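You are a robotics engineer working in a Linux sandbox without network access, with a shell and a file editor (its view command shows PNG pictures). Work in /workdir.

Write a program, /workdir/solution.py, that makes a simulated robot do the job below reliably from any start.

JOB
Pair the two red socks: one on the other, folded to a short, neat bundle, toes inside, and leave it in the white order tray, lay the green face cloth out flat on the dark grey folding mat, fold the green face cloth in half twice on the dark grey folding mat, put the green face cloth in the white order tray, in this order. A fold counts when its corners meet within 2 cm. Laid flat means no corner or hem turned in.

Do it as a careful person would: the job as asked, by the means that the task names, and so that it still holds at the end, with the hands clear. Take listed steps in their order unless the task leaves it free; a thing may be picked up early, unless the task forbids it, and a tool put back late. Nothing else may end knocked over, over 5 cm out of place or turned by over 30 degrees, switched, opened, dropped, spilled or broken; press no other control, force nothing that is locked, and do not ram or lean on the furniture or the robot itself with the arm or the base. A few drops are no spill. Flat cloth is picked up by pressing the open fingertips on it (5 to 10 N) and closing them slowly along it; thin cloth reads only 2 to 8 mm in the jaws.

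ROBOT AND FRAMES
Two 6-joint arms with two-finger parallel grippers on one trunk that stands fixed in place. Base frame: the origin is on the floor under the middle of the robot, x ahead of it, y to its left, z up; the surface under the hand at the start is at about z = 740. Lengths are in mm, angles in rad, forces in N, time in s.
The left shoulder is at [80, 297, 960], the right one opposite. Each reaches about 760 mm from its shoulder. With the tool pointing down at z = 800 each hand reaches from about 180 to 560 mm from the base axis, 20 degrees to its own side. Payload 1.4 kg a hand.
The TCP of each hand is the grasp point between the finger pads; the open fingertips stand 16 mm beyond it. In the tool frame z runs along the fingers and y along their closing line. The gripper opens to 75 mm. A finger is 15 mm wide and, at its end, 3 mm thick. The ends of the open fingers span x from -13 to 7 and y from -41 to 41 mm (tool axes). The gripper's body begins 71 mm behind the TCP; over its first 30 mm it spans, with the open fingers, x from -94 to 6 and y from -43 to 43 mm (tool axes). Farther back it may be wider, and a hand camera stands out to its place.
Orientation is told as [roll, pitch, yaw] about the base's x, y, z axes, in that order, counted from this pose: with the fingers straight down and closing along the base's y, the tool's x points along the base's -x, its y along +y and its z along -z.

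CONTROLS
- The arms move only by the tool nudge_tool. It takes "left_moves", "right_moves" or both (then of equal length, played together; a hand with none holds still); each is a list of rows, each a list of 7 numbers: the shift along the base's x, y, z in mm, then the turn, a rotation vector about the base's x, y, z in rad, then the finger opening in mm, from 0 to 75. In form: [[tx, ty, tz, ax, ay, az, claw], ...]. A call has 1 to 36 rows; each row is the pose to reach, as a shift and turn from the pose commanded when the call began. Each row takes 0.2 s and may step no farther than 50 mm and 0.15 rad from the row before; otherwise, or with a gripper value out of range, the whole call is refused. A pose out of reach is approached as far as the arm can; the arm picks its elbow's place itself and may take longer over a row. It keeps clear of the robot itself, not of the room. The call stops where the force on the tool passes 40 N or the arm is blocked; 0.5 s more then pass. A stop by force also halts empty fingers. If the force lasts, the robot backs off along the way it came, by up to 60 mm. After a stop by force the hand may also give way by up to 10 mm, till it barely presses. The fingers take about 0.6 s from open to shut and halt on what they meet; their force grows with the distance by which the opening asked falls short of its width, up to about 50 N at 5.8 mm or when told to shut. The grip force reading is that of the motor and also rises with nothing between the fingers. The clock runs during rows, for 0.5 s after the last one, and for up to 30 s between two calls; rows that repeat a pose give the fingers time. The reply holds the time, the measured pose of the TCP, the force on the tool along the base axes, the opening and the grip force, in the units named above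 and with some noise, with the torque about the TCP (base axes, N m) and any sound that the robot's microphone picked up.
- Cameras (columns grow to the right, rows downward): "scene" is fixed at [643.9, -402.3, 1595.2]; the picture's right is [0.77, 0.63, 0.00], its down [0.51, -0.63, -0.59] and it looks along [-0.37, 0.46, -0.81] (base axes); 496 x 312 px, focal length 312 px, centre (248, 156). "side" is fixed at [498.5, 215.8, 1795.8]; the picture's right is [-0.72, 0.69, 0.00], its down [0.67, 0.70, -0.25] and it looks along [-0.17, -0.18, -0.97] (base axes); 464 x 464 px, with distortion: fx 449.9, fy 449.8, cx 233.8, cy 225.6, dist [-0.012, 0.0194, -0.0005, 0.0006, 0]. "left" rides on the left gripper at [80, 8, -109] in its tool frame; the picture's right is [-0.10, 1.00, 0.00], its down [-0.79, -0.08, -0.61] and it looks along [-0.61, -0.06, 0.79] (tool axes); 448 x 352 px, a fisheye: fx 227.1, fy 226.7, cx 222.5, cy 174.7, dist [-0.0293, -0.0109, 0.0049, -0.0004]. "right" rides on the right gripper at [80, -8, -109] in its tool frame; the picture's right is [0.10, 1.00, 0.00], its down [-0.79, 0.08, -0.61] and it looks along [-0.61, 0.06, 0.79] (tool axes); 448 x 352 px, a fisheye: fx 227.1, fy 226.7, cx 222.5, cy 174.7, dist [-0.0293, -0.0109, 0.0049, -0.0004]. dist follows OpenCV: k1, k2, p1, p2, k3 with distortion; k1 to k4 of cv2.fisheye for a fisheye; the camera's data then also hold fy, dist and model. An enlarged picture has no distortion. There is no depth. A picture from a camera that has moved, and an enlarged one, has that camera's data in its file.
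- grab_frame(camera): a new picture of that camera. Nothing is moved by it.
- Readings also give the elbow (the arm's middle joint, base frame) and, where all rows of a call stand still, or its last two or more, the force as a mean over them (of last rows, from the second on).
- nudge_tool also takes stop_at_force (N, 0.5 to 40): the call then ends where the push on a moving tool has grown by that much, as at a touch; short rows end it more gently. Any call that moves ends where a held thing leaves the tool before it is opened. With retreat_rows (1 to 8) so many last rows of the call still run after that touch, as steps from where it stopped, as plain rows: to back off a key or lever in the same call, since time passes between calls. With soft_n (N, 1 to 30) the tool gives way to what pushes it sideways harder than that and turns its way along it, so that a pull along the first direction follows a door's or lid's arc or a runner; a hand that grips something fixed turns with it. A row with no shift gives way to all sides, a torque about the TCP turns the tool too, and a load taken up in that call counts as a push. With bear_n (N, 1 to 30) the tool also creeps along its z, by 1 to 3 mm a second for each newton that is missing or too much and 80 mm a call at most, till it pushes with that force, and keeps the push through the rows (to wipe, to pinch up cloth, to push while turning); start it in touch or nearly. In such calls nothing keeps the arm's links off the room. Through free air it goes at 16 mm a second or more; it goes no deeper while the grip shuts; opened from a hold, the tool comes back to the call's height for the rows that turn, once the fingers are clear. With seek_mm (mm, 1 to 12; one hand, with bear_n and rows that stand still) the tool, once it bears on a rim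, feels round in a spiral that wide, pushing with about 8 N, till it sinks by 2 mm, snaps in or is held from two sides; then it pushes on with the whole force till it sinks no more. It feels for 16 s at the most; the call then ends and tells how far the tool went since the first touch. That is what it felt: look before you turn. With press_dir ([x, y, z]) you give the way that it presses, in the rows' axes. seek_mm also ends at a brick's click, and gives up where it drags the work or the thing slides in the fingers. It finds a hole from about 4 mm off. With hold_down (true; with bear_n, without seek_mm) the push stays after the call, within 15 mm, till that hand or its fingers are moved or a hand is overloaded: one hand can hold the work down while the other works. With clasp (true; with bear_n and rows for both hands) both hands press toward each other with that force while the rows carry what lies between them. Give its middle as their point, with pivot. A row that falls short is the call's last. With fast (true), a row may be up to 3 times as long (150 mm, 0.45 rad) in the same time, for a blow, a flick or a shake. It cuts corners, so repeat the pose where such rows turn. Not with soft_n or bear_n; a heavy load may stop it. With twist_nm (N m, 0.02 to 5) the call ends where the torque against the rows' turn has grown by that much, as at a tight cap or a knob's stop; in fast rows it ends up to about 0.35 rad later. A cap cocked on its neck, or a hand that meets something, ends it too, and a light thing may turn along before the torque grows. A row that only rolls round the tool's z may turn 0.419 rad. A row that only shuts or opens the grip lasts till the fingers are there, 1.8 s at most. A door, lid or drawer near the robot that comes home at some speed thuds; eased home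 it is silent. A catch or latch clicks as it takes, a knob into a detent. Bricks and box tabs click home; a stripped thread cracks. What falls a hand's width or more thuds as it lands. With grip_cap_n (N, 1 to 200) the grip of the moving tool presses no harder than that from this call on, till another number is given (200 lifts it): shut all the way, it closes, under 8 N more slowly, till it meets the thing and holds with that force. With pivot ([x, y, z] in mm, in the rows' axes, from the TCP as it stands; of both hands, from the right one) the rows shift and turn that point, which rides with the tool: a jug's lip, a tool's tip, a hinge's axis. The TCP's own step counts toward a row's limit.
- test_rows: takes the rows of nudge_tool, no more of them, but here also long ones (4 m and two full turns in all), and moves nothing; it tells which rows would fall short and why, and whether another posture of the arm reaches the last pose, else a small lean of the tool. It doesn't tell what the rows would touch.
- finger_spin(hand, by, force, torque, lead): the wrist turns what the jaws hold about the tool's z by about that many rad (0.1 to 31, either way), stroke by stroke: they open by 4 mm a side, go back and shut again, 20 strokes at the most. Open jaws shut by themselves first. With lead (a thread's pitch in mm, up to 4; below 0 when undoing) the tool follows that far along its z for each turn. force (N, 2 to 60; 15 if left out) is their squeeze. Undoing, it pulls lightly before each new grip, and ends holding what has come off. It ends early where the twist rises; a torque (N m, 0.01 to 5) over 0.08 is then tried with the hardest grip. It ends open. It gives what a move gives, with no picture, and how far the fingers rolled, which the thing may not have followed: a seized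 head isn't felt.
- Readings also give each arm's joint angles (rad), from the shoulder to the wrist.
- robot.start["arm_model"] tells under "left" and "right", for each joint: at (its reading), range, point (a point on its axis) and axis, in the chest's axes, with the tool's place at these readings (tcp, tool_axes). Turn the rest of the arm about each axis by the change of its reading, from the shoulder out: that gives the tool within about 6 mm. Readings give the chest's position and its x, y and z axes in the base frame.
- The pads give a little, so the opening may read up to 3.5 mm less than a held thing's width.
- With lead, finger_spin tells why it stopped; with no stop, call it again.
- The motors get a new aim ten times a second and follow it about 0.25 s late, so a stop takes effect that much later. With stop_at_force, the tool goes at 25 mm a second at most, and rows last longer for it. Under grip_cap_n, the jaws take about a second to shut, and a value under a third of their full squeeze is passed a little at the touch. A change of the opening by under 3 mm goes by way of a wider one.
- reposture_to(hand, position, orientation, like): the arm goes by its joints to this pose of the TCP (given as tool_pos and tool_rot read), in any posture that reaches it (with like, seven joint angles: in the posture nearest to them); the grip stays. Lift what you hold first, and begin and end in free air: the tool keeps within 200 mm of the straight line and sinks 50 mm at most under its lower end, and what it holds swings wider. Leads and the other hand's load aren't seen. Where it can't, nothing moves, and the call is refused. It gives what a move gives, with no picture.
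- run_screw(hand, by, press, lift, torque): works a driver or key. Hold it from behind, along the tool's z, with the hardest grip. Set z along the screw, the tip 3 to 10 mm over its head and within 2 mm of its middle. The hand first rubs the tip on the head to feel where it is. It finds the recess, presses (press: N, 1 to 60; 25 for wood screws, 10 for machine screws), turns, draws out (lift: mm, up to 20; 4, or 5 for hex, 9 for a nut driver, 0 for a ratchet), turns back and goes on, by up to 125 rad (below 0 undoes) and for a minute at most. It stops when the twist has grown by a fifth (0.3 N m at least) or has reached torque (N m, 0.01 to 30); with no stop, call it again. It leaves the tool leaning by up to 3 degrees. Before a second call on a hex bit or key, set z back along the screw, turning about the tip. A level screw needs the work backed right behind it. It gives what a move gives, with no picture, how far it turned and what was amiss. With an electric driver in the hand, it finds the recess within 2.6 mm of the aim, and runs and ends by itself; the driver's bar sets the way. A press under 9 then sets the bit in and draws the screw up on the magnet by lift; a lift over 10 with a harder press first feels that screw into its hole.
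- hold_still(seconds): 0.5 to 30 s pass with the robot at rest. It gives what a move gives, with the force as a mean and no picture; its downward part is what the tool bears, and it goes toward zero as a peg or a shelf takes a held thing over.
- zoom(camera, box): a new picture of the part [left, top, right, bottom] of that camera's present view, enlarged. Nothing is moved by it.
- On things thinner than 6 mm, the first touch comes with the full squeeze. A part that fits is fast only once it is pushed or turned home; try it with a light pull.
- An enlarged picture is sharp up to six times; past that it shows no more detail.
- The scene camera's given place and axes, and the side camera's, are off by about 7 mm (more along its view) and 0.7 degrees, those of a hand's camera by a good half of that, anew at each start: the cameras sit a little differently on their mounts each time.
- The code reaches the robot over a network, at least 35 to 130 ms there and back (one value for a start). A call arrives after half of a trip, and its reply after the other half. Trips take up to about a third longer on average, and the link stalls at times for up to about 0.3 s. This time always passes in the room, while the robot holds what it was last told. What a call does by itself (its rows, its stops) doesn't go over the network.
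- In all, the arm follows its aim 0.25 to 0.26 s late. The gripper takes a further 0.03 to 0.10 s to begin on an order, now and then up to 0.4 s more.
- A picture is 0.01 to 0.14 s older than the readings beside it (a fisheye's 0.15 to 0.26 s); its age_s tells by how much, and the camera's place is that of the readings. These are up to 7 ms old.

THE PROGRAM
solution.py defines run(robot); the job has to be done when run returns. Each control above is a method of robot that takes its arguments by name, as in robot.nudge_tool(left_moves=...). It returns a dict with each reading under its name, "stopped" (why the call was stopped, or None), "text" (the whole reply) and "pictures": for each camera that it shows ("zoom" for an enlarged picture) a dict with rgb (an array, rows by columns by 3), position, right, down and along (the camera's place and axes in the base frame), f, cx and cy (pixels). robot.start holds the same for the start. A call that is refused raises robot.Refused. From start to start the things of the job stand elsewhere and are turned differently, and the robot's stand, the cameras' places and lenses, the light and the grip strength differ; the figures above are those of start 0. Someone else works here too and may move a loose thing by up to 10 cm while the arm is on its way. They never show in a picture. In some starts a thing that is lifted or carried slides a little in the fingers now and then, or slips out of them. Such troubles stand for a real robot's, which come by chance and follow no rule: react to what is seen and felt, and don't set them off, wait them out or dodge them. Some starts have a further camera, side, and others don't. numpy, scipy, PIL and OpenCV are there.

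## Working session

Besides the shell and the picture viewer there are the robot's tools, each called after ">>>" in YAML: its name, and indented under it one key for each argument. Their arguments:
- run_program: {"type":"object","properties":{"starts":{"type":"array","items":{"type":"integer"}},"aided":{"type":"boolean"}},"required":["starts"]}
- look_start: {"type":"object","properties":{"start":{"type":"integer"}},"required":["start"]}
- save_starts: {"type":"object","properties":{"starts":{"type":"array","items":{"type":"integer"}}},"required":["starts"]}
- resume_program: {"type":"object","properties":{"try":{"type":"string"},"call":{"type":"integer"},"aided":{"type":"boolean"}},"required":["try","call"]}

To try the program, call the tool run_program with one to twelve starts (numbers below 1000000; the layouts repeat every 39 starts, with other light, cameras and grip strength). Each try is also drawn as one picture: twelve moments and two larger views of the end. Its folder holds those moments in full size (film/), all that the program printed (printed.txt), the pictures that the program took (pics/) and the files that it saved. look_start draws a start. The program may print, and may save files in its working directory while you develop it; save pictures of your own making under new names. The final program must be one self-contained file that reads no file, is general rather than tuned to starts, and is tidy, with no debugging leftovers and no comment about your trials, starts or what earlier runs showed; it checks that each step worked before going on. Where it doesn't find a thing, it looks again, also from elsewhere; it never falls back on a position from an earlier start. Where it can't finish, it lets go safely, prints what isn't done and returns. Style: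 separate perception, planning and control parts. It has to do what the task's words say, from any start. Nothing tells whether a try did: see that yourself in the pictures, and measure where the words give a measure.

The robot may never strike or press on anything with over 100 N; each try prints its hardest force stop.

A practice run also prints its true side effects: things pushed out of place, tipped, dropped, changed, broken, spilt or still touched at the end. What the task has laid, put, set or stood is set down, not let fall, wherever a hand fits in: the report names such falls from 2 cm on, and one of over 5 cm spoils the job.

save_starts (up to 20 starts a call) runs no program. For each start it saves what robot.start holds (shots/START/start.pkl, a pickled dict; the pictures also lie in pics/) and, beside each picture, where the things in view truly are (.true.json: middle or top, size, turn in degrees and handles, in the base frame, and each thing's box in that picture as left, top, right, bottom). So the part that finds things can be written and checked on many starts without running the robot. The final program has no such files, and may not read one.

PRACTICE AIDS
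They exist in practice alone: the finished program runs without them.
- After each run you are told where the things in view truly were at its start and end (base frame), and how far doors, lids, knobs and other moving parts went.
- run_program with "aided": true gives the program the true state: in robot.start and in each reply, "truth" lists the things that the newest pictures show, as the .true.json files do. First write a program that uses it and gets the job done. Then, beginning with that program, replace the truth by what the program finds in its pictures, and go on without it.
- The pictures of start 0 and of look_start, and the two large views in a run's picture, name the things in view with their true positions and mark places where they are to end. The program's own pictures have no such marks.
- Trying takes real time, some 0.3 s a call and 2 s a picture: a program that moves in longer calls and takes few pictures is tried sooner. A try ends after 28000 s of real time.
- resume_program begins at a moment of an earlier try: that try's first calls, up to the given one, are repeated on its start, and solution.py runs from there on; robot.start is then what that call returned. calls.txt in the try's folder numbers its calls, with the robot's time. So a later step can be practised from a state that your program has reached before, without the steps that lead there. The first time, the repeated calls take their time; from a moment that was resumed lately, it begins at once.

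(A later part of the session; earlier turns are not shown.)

View /workdir/dev/m1.png

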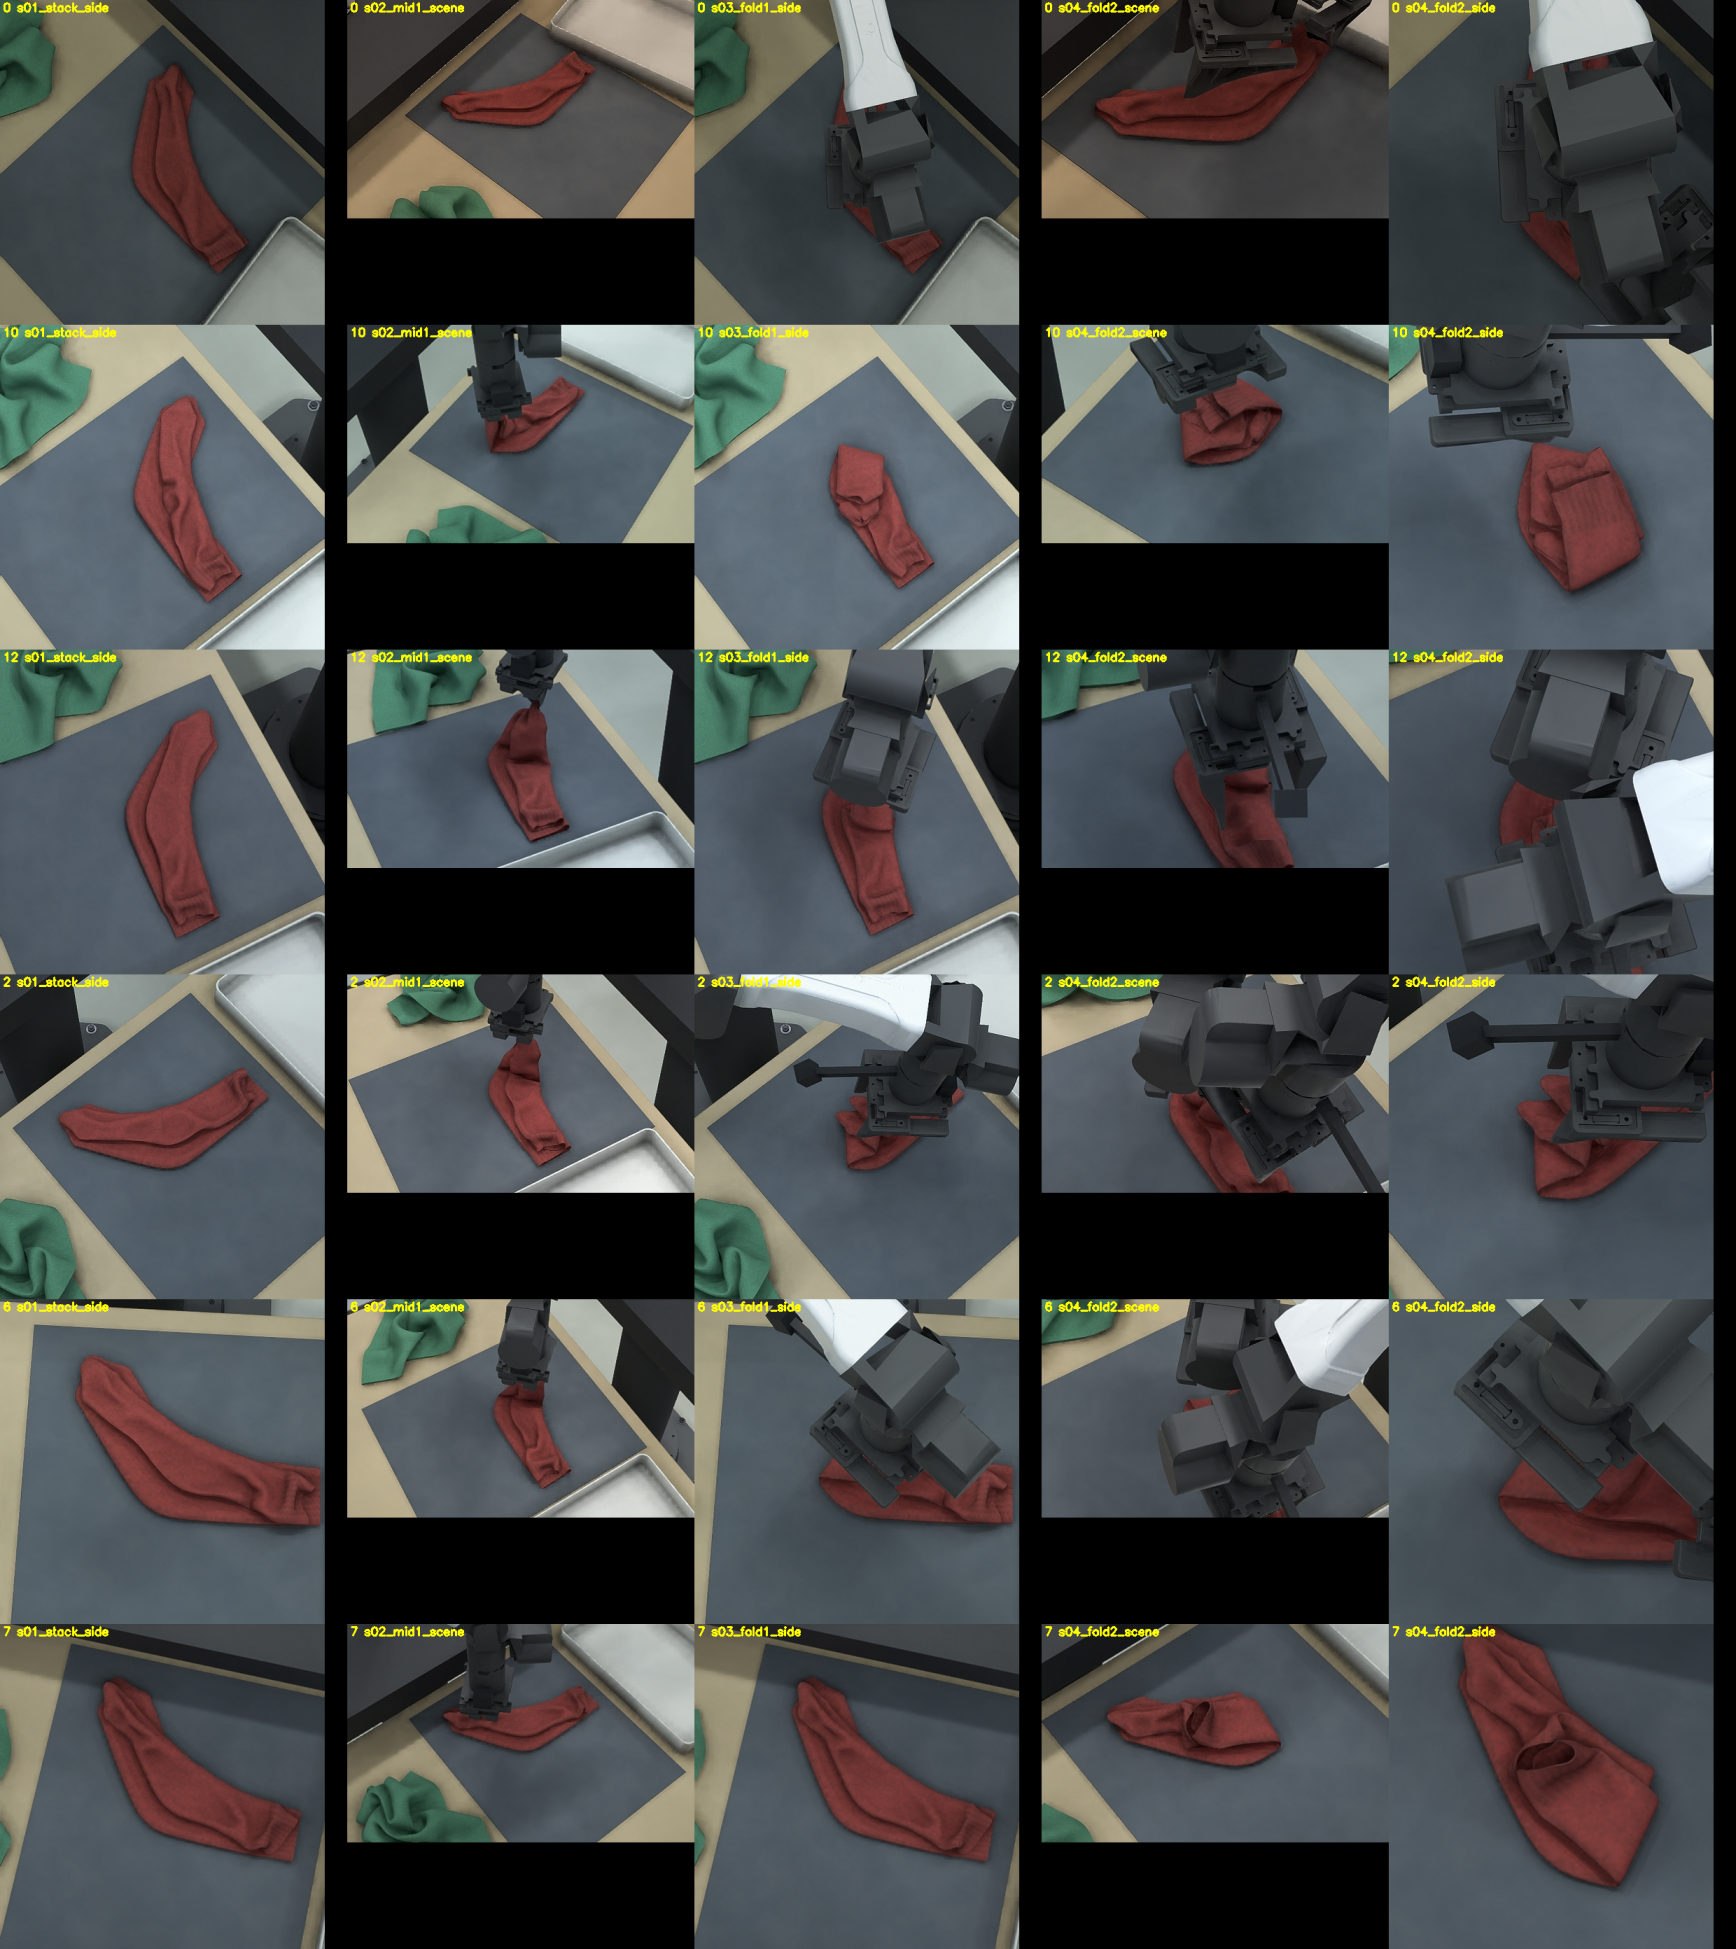

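```bash
cd /workdir && ls && ls src dev runs && cat src/p0_head.py
```

```text
dev
pics
runs
shots
solution.py
src
start0
dev:
__pycache__
bot.py
build.sh
cal_0.pkl
cal_10.pkl
cal_12.pkl
cal_2.pkl
cal_6.pkl
cal_7.pkl
calib.py
col.py
handerr.py
hook.py
lib.py
m1.png
m2.png
m_004_start10.png
m_004_start2.png
mont.py
reach.py
show.py
stiff.py
summ.py
tips.py
tipstat.py
viz.py
work.py

runs:
003_start0
004_start10
004_start2
005_start0
005_start10
005_start12
005_start2
006_start2
007_start0
007_start10
007_start12
007_start2
007_start6
007_start7

src:
p0_head.py
p1_calib.py
p2_socks.py
p5_control.py
p6_job.py
"""Pairs two socks, lays out and folds a face cloth, and puts both in the order tray.

Lengths are in mm and angles in rad, in the robot's base frame.
"""
from collections import namedtuple
from itertools import combinations, permutations, product

import cv2
import numpy as np
from scipy import ndimage, sparse
from scipy.optimize import least_squares
from scipy.sparse.csgraph import dijkstra
from scipy.spatial import cKDTree
from scipy.spatial.transform import Rotation

HANDS = ("left", "right")
SIDE = {"left": 1.0, "right": -1.0}
MAT_Z = 742.0                       # height of the work surface
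TIP = np.array([3.0, 0.0, 16.0])    # middle between the fingertips, in the tool frame
UP = np.array([0.0, 0.0, 1.0])


class Unfinished(Exception):
    """A step of the job could not be done."""


# ======================================================================================
# Geometry
# ======================================================================================

Pose = namedtuple("Pose", "p R")


def turn(vector):
    return cv2.Rodrigues(np.asarray(vector, float))[0]


def turn_vector(matrix):
    return Rotation.from_matrix(matrix).as_rotvec()


def length(v):
    return np.linalg.norm(v, axis=-1)


def unit(v):
    return v / (np.linalg.norm(v, axis=-1, keepdims=True) + 1e-9)


def heading(v):
    return np.arctan2(v[..., 1], v[..., 0])


def direction(angle):
    return np.array([np.cos(angle), np.sin(angle)])


def left_of(v):
    return np.stack([-v[..., 1], v[..., 0]], -1)


def wrap(angle, period=2 * np.pi):
    return (angle + period / 2) % period - period / 2


def at_height(xy, z):
    xy = np.asarray(xy, float)[..., :2]
    return np.concatenate([xy, np.full(xy.shape[:-1] + (1,), float(z))], -1)


def tool_axes(yaw, lean=0.0):
    """Tool turned by yaw about the vertical, its fingers leaning that way; the closing line is level."""
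    return turn([0, 0, yaw]) @ turn([0, -lean, 0]) @ np.diag([-1.0, 1.0, -1.0])


class Rect(namedtuple("Rect", "x y yaw long wide")):
    """A rectangle on the table."""

    @property
    def centre(self):
        return np.array([self.x, self.y])

    @property
    def axes(self):
        return np.array([direction(self.yaw), direction(self.yaw + np.pi / 2)])

    @property
    def corners(self):
        signs = np.array([[-1, -1], [1, -1], [1, 1], [-1, 1]])
        return self.centre + (signs * [self.long / 2, self.wide / 2]) @ self.axes

    def margin(self, points):
        """How far inside the rectangle the points lie."""
        local = (np.asarray(points)[..., :2] - self.centre) @ self.axes.T
        return (np.array([self.long, self.wide]) / 2 - np.abs(local)).min(-1)

    @staticmethod
    def around(points):
        (x, y), (a, b), degrees = cv2.minAreaRect(np.asarray(points, np.float32))
        yaw = np.radians(degrees) + (np.pi / 2 if b > a else 0)
        return Rect(x, y, wrap(yaw, np.pi), max(a, b), min(a, b))


class View:
    """A picture with the camera that took it."""

    def __init__(self, picture):
        self.rgb = picture["rgb"]
        self.position = np.array(picture["position"], float)
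        u, _, v = np.linalg.svd([picture["right"], picture["down"], picture["along"]])
        self.axes = u @ v
        self.focal = np.array([picture["f"], picture.get("fy", picture["f"])])
        self.middle = np.array([picture["cx"], picture["cy"]]) - 0.5
        self.dist = picture.get("dist")
        self.fisheye = picture.get("model") == "fisheye"

    def placed(self, position, axes):
        view = View.__new__(View)
        view.__dict__.update(self.__dict__, position=position, axes=axes)
        return view

    def _distort(self, xy):
        if self.dist is None:
            return xy
        r2 = (xy ** 2).sum(-1, keepdims=True)
        if self.fisheye:
            return xy * (1 + r2 * np.polyval(self.dist[::-1], r2))
        k1, k2, p1, p2, k3 = self.dist
        cross = 2 * xy[..., :1] * xy[..., 1:]
        return xy * (1 + r2 * (k1 + r2 * (k2 + r2 * k3))) + cross * [p1, p2] + (r2 + 2 * xy ** 2) * [p2, p1]

    def pixels(self, points):
        q = (np.asarray(points, float) - self.position) @ self.axes.T
        if self.fisheye:
            xy = unit(q[..., :2]) * np.arctan2(length(q[..., :2]), q[..., 2])[..., None]
        else:
            xy = q[..., :2] / np.maximum(q[..., 2:], 1e-3)
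        return self._distort(xy) * self.focal + self.middle

    def rays(self, pixels):
        seen = (np.asarray(pixels, float) - self.middle) / self.focal
        xy = seen
        for _ in range(0 if self.dist is None else 6):
            xy = xy + seen - self._distort(xy)
        if self.fisheye:
            angle = length(xy)[..., None]
            return np.concatenate([unit(xy) * np.sin(angle), np.cos(angle)], -1) @ self.axes
        return unit(np.concatenate([xy, np.ones_like(xy[..., :1])], -1)) @ self.axes

    def on_plane(self, pixels, z):
        rays = self.rays(pixels)
        return (self.position + rays * (z - self.position[2]) / rays[..., 2:])[..., :2]

    def sample(self, image, points):
        """Values of an image of this view at points in space; NaN outside the picture."""
        uv = self.pixels(points)
        return ndimage.map_coordinates(np.asarray(image, np.float32), [uv[..., 1], uv[..., 0]],
                                       order=1, cval=np.nan)


class Grid:
    """A square-celled map of a part of the table; columns run along x and rows along y."""

    def __init__(self, low, high, cell):
        self.low, self.cell = np.asarray(low, float), cell
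        self.xy = np.stack(np.meshgrid(np.arange(low[0], high[0], cell), np.arange(low[1], high[1], cell)), -1)

    def warp(self, view, z):
        uv = view.pixels(at_height(self.xy, z)).astype(np.float32)
        return cv2.remap(view.rgb, uv[..., 0], uv[..., 1], cv2.INTER_LINEAR)

    def place(self, cells):
        return self.low + np.asarray(cells, float) * self.cell

    def cells(self, xy):
        return (np.asarray(xy, float)[..., :2] - self.low) / self.cell

    def outline(self, mask):
        """The outer contour of a mask's largest part, anticlockwise."""
        contours, _ = cv2.findContours(mask.astype(np.uint8), cv2.RETR_EXTERNAL, cv2.CHAIN_APPROX_NONE)
        contour = max(contours, key=cv2.contourArea)
        return self.place(contour[::1 if cv2.contourArea(contour, True) > 0 else -1, 0])


class Kinematics:
    """An arm's chain of joints."""

    def __init__(self, model, chest):
        self.joints = [i for i, axis in enumerate(model["axis"]) if length(np.array(axis)) > 0.5]
        self.rest = np.array(model["at"])[self.joints]
        self.limits = np.array(model["range"])[self.joints] + [0.07, -0.07]
        self.limits[2, 0] = 0.45        # the elbow is never asked to stretch right out
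        self.points = np.array(model["point"])[self.joints] + chest
        self.axes = unit(np.array(model["axis"])[self.joints])
        self.tool = Pose(np.array(model["tcp"]) + chest,
                         Rotation.from_matrix(np.array(model["tool_axes"]).T).as_matrix())

    def forward(self, angles):
        """The TCP's pose, its Jacobian and the joints' places."""
        R, t, axes, points = np.eye(3), np.zeros(3), [], []
        for axis, point, change in zip(self.axes, self.points, angles - self.rest):
            axes.append(R @ axis)
            points.append(R @ point + t)
            R = R @ turn(axis * change)
            t = points[-1] - R @ point
        pose = Pose(R @ self.tool.p + t, R @ self.tool.R)
        return pose, np.vstack([np.cross(axes, pose.p - points).T, np.transpose(axes)]), np.array(points)

    def solve(self, pose):
        """Joint angles for a TCP pose, and by how much they fall short of it."""
        weight = np.repeat([1.0, 200.0], 3)
        angles = self.rest.copy()
        for _ in range(25):
            now, jacobian, _ = self.forward(angles)
            error = weight * np.r_[pose.p - now.p, cv2.Rodrigues(pose.R @ now.R.T)[0].ravel()]
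            if length(error) < 0.5:
                break
            jacobian = jacobian * weight[:, None]
            step = np.linalg.solve(jacobian.T @ jacobian + 100 * np.eye(6), jacobian.T @ error)
            angles = np.clip(angles + step * min(1, 0.5 / np.abs(step).max()), *self.limits.T)
        return angles, length(error)
```

```bash
cd /workdir && cat src/p1_calib.py src/p2_socks.py
```

```text
# ======================================================================================
# Perception: colours, the mat, and calibration against it
# ======================================================================================

def colours(rgb, blur=0.7):
    """Redness and yellowness (log ratios, so shade has no say) and brightness."""
    image = cv2.GaussianBlur(rgb.astype(np.float32), (0, 0), blur) + 3
    r, g, b = np.log(image).transpose(2, 0, 1)
    return r - g, (r + g) / 2 - b, image.mean(2)


def red_mask(rgb):
    redness, _, bright = colours(rgb)
    return (redness > 0.33) & (bright > 22)


def green_mask(rgb):
    redness, yellowness, bright = colours(rgb)
    return (redness < -0.31) & (yellowness > 0.45 * redness - 0.05) & (bright > 12)


def parts(mask, least):
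    """Connected parts of a mask with at least so many cells, largest first."""
    count, labels, stats, _ = cv2.connectedComponentsWithStats(mask.astype(np.uint8), connectivity=4)
    order = sorted(range(1, count), key=lambda i: -stats[i, cv2.CC_STAT_AREA])
    return [labels == i for i in order if stats[i, cv2.CC_STAT_AREA] >= least]


def opened(mask, size):
    disc = cv2.getStructuringElement(cv2.MORPH_ELLIPSE, (size, size))
    return cv2.morphologyEx(mask.astype(np.uint8), cv2.MORPH_OPEN, disc) > 0


def grown(mask, size):
    return cv2.dilate(mask.astype(np.uint8), cv2.getStructuringElement(cv2.MORPH_ELLIPSE, (size, size))) > 0


BENCH = Grid((100, -600), (900, 700), 2.0)


def find_mat(view):
    """The dark grey rectangle that the bench's yellow top surrounds, roughly."""
    top = BENCH.warp(view, MAT_Z)
    redness, yellowness, bright = colours(top, 1.0)
    bench = (yellowness > 0.07) & (np.abs(redness - 0.04) < 0.15) & (bright > 70)
    if bench.sum() < 5000:
        return None
    level, tint = np.median(bright[bench]), np.median(yellowness[bench])
    grey = (np.abs(yellowness - tint + 0.36) < 0.15) & (np.abs(redness + 0.12) < 0.2)
    grey &= (bright > 0.33 * level) & (bright < 0.72 * level)
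    best, best_score = None, 0.6
    for part in parts(opened(grey | grown(red_mask(top), 5), 9), 12000):
        rect = Rect.around(BENCH.xy[part])
        rim = grown(part, 13) & ~grown(part, 5)
        score = part.sum() * BENCH.cell ** 2 / (rect.long * rect.wide) * min(1, 2 * bench[rim].mean())
        if score > best_score and rect.long < 520:
            best, best_score = rect, score
    return best


def mat_edges(view, mat, reach=45):
    """Pixels on the mat's edges near where they are expected, as (edge number, pixels)."""
    redness, yellowness, bright = colours(view.rgb)
    image = view.rgb.astype(np.float32)
    warmth = cv2.GaussianBlur(image[..., :2].mean(2) - image[..., 2], (0, 0), 0.6)
    across, found = np.arange(-reach, reach + 0.1, 0.5), []
    for number, (a, b) in enumerate(zip(mat.corners, np.roll(mat.corners, -1, 0))):
        along = np.arange(4, length(b - a) - 3, 4.0)
        points = at_height(a + along[:, None, None] * unit(b - a) - across[:, None] * left_of(unit(b - a)), MAT_Z)
        (red_in, red_out), (yellow_in, yellow_out), (bright_in, bright_out) = (
            (values[:, :-20], values[:, 20:]) for values in
            (view.sample(channel, points) for channel in (redness, yellowness, bright)))
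        like_edge = (yellow_out - yellow_in > 0.2) & (np.abs(red_out - 0.04) < 0.2) & (np.abs(red_in + 0.12) < 0.18)
        like_edge &= (bright_in > 0.38 * bright_out) & (bright_in < 0.8 * bright_out)
        slope = ndimage.gaussian_filter1d(view.sample(warmth, points), 3, axis=1, order=1)[:, 10:-10]
        slope = np.nan_to_num(np.where(like_edge, slope, 0))
        rows = np.nonzero(slope.max(1) > 1)[0]
        if len(rows) < 15:
            continue
        columns = slope[rows].argmax(1) + 10
        straight = on_one_line(along[rows], across[columns], 1.2)
        if straight.sum() >= 15:
            found.append((number, view.pixels(points[rows, columns][straight])))
    return found


def on_one_line(x, y, tolerance):
    """The largest set of points on one gently sloping line."""
    best = np.zeros(len(x), bool)
    for slope in np.arange(-0.2, 0.2, 0.004):
        rest = y - slope * x
        near = np.abs(rest[:, None] - rest) < tolerance
        best = max(best, near[near.sum(1).argmax()], key=np.sum)
    return best


def finger_end(sign, gap):
    return np.array([5.3, sign * (gap / 2 + 2.3), 16.0])


def find_fingertips(view, tool, gap):
    """Where the dark fingertips show in their hand's picture, as (side, pixel)."""
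    bright, found = cv2.GaussianBlur(view.rgb.max(2).astype(np.float32), (0, 0), 0.5), []
    for sign in (-1, 1):
        x, y = np.round(view.pixels(tool.p + tool.R @ finger_end(sign, gap))).astype(int) - [24, 22]
        window = bright[y:y + 62, x:x + 48]
        dark, behind = np.percentile(window, 6), np.median(window[:10])
        if behind < 1.8 * dark:
            continue
        finger = cv2.resize(window, None, fx=4, fy=4) < (dark + min(behind, 2.8 * dark)) / 2
        rows, columns = np.nonzero(parts(finger, 1)[0])
        end = rows < rows.min() + 8
        if rows.min() > 0 and np.ptp(columns[end]) < 32:
            found.append((sign, (np.array([columns[end].mean(), rows.min()]) + 0.5) / 4 - 0.5 + [x, y]))
    return found


Shot = namedtuple("Shot", "camera view edges tool jacobian tips gap")


class Calibration:
    """How far the cameras and the hands truly are from where they are said to be.

    A fixed camera has a shift and a turn. A hand has an offset for each joint, a shift and
    a turn of the whole arm, and a shift and a turn of its camera on the gripper.
    """

    FIXED_SPREAD = np.repeat([6.0, 0.009], 3)
    HAND_SPREAD = np.r_[np.repeat([0.015, 0.035], 3), np.repeat([6.0, 0.01, 4.0, 0.005], 3)]

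    def __init__(self, cameras, mat):
        self.mat = mat
        self.spread = {name: self.HAND_SPREAD if name in HANDS else self.FIXED_SPREAD for name in cameras}
        self.error = {name: 0 * spread for name, spread in self.spread.items()}

    def tool_error(self, hand, jacobian):
        error = self.error[hand]
        change = jacobian @ error[:6] + error[6:12]
        return change[:3], turn(change[3:])

    def true_tool(self, hand, read, jacobian):
        shift, twist = self.tool_error(hand, jacobian)
        return Pose(read.p + shift, twist @ read.R)

    def true_view(self, camera, view, tool=None, jacobian=None):
        error = self.error[camera]
        if camera not in HANDS:
            return view.placed(view.position + error[:3], view.axes @ turn(error[3:]))
        true = self.true_tool(camera, tool, jacobian)
        mount = tool.R.T @ (view.position - tool.p) + error[12:15]
        return view.placed(true.p + true.R @ mount, view.axes @ tool.R @ turn(error[15:]) @ true.R.T)

    def _misses(self, shot):
        view = self.true_view(shot.camera, shot.view, shot.tool, shot.jacobian)
        corners, misses = self.mat.corners, []
        for number, pixels in shot.edges:
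            normal = left_of(unit(corners[(number + 1) % 4] - corners[number]))
            off = (view.on_plane(pixels, MAT_Z) - corners[number]) @ normal
            misses.append(off / np.sqrt(len(off) * (1.5 if shot.camera in HANDS else 0.2)))
        for sign, pixel in shot.tips:
            true = self.true_tool(shot.camera, shot.tool, shot.jacobian)
            misses.append((view.pixels(true.p + true.R @ finger_end(sign, shot.gap)) - pixel) / 2)
        return misses

    def fit(self, shots):
        """Fits all errors and the mat to the mat's edges and the fingertips in the shots."""
        names, mat = list(self.spread), np.array(self.mat)
        splits = np.cumsum([len(self.spread[name]) for name in names])

        def misses(x):
            *errors, change = np.split(x, splits)
            self.error = {name: error * self.spread[name] for name, error in zip(names, errors)}
            self.mat = Rect(*(mat + change * [50, 50, 0.2, 50, 50]))
            return np.concatenate([x] + [miss for shot in shots for miss in self._misses(shot)])

        def outliers_lightly(squares):
            soft = 1 + squares / 0.5
            rho = np.array([0.5 * np.log(soft), 1 / soft, -2 / soft ** 2])
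            rho[:, :splits[-1] + 5] = [squares[:splits[-1] + 5], np.ones(splits[-1] + 5), np.zeros(splits[-1] + 5)]
            return rho

        rough = least_squares(misses, np.zeros(splits[-1] + 5), loss="soft_l1", max_nfev=8)
        misses(least_squares(misses, rough.x, loss=outliers_lightly, max_nfev=8).x)


# ======================================================================================
# Perception: socks
# ======================================================================================

class Sock(namedtuple("Sock", "toe heel cuff width points")):
    """A sock lying flat: its middle line from the toe by the heel to the cuff, and the points it covers."""

    @property
    def foot(self):
        return length(self.heel - self.toe)

    @property
    def size(self):
        return self.foot + length(self.cuff - self.heel)

    def at(self, s):
        """The point so far from the toe, and the way to the cuff there."""
        way = unit(self.heel - self.toe) if s < self.foot else unit(self.cuff - self.heel)
        return self.heel + (s - self.foot) * way, way


def read_sock(points, cell):
    """Fits a bent middle line to the points of a long strip; the blunter end is the cuff."""
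    pairs = cKDTree(points).query_pairs(2.3 * cell, output_type="ndarray")
    graph = sparse.coo_matrix((length(points[pairs[:, 0]] - points[pairs[:, 1]]), pairs.T), (len(points),) * 2)
    far = dijkstra(graph, False, 0)
    for _ in range(2):
        near, far = far, dijkstra(graph, False, np.where(np.isfinite(far), far, 0).argmax())
    share = near / (near + far)
    ends = []
    for half in (share, 1 - share):
        outer, inner = (points[(half > low) & (half < low + 0.12)].mean(0) for low in (0.14, 0.28))
        way, limb = unit(outer - inner), points[half < 0.42]
        for _ in range(3):
            along, across = (limb - outer) @ way, (limb - outer) @ left_of(way)
            stations = np.arange(along.max() - 105, along.max() - 35, 6.0)
            slices = [across[np.abs(along - s) < 3] for s in stations]
            known = [(s, (c.min() + c.max()) / 2, np.ptp(c)) for s, c in zip(stations, slices) if len(c)]
            s, middle, width = np.transpose(known)
            slope, offset = np.polyfit(s, middle, 1)
            outer, way = outer + offset * left_of(way), unit(way + slope * left_of(way))
        along = (limb - outer) @ way
        reach = np.percentile(along, 99.5)
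        ends.append(((along > reach - 14).sum(), outer + reach * way, way, np.median(width) + cell))
    (_, toe, toe_way, width), (_, cuff, cuff_way, _) = sorted(ends, key=lambda end: end[0])
    heel = points[np.abs(share - 0.5) < 0.03].mean(0)
    if abs(toe_way @ left_of(cuff_way)) > 0.3:
        heel = toe + toe_way * np.linalg.solve(np.c_[toe_way, -cuff_way], cuff - toe)[0]
    return Sock(toe, heel, cuff, width, points)
```

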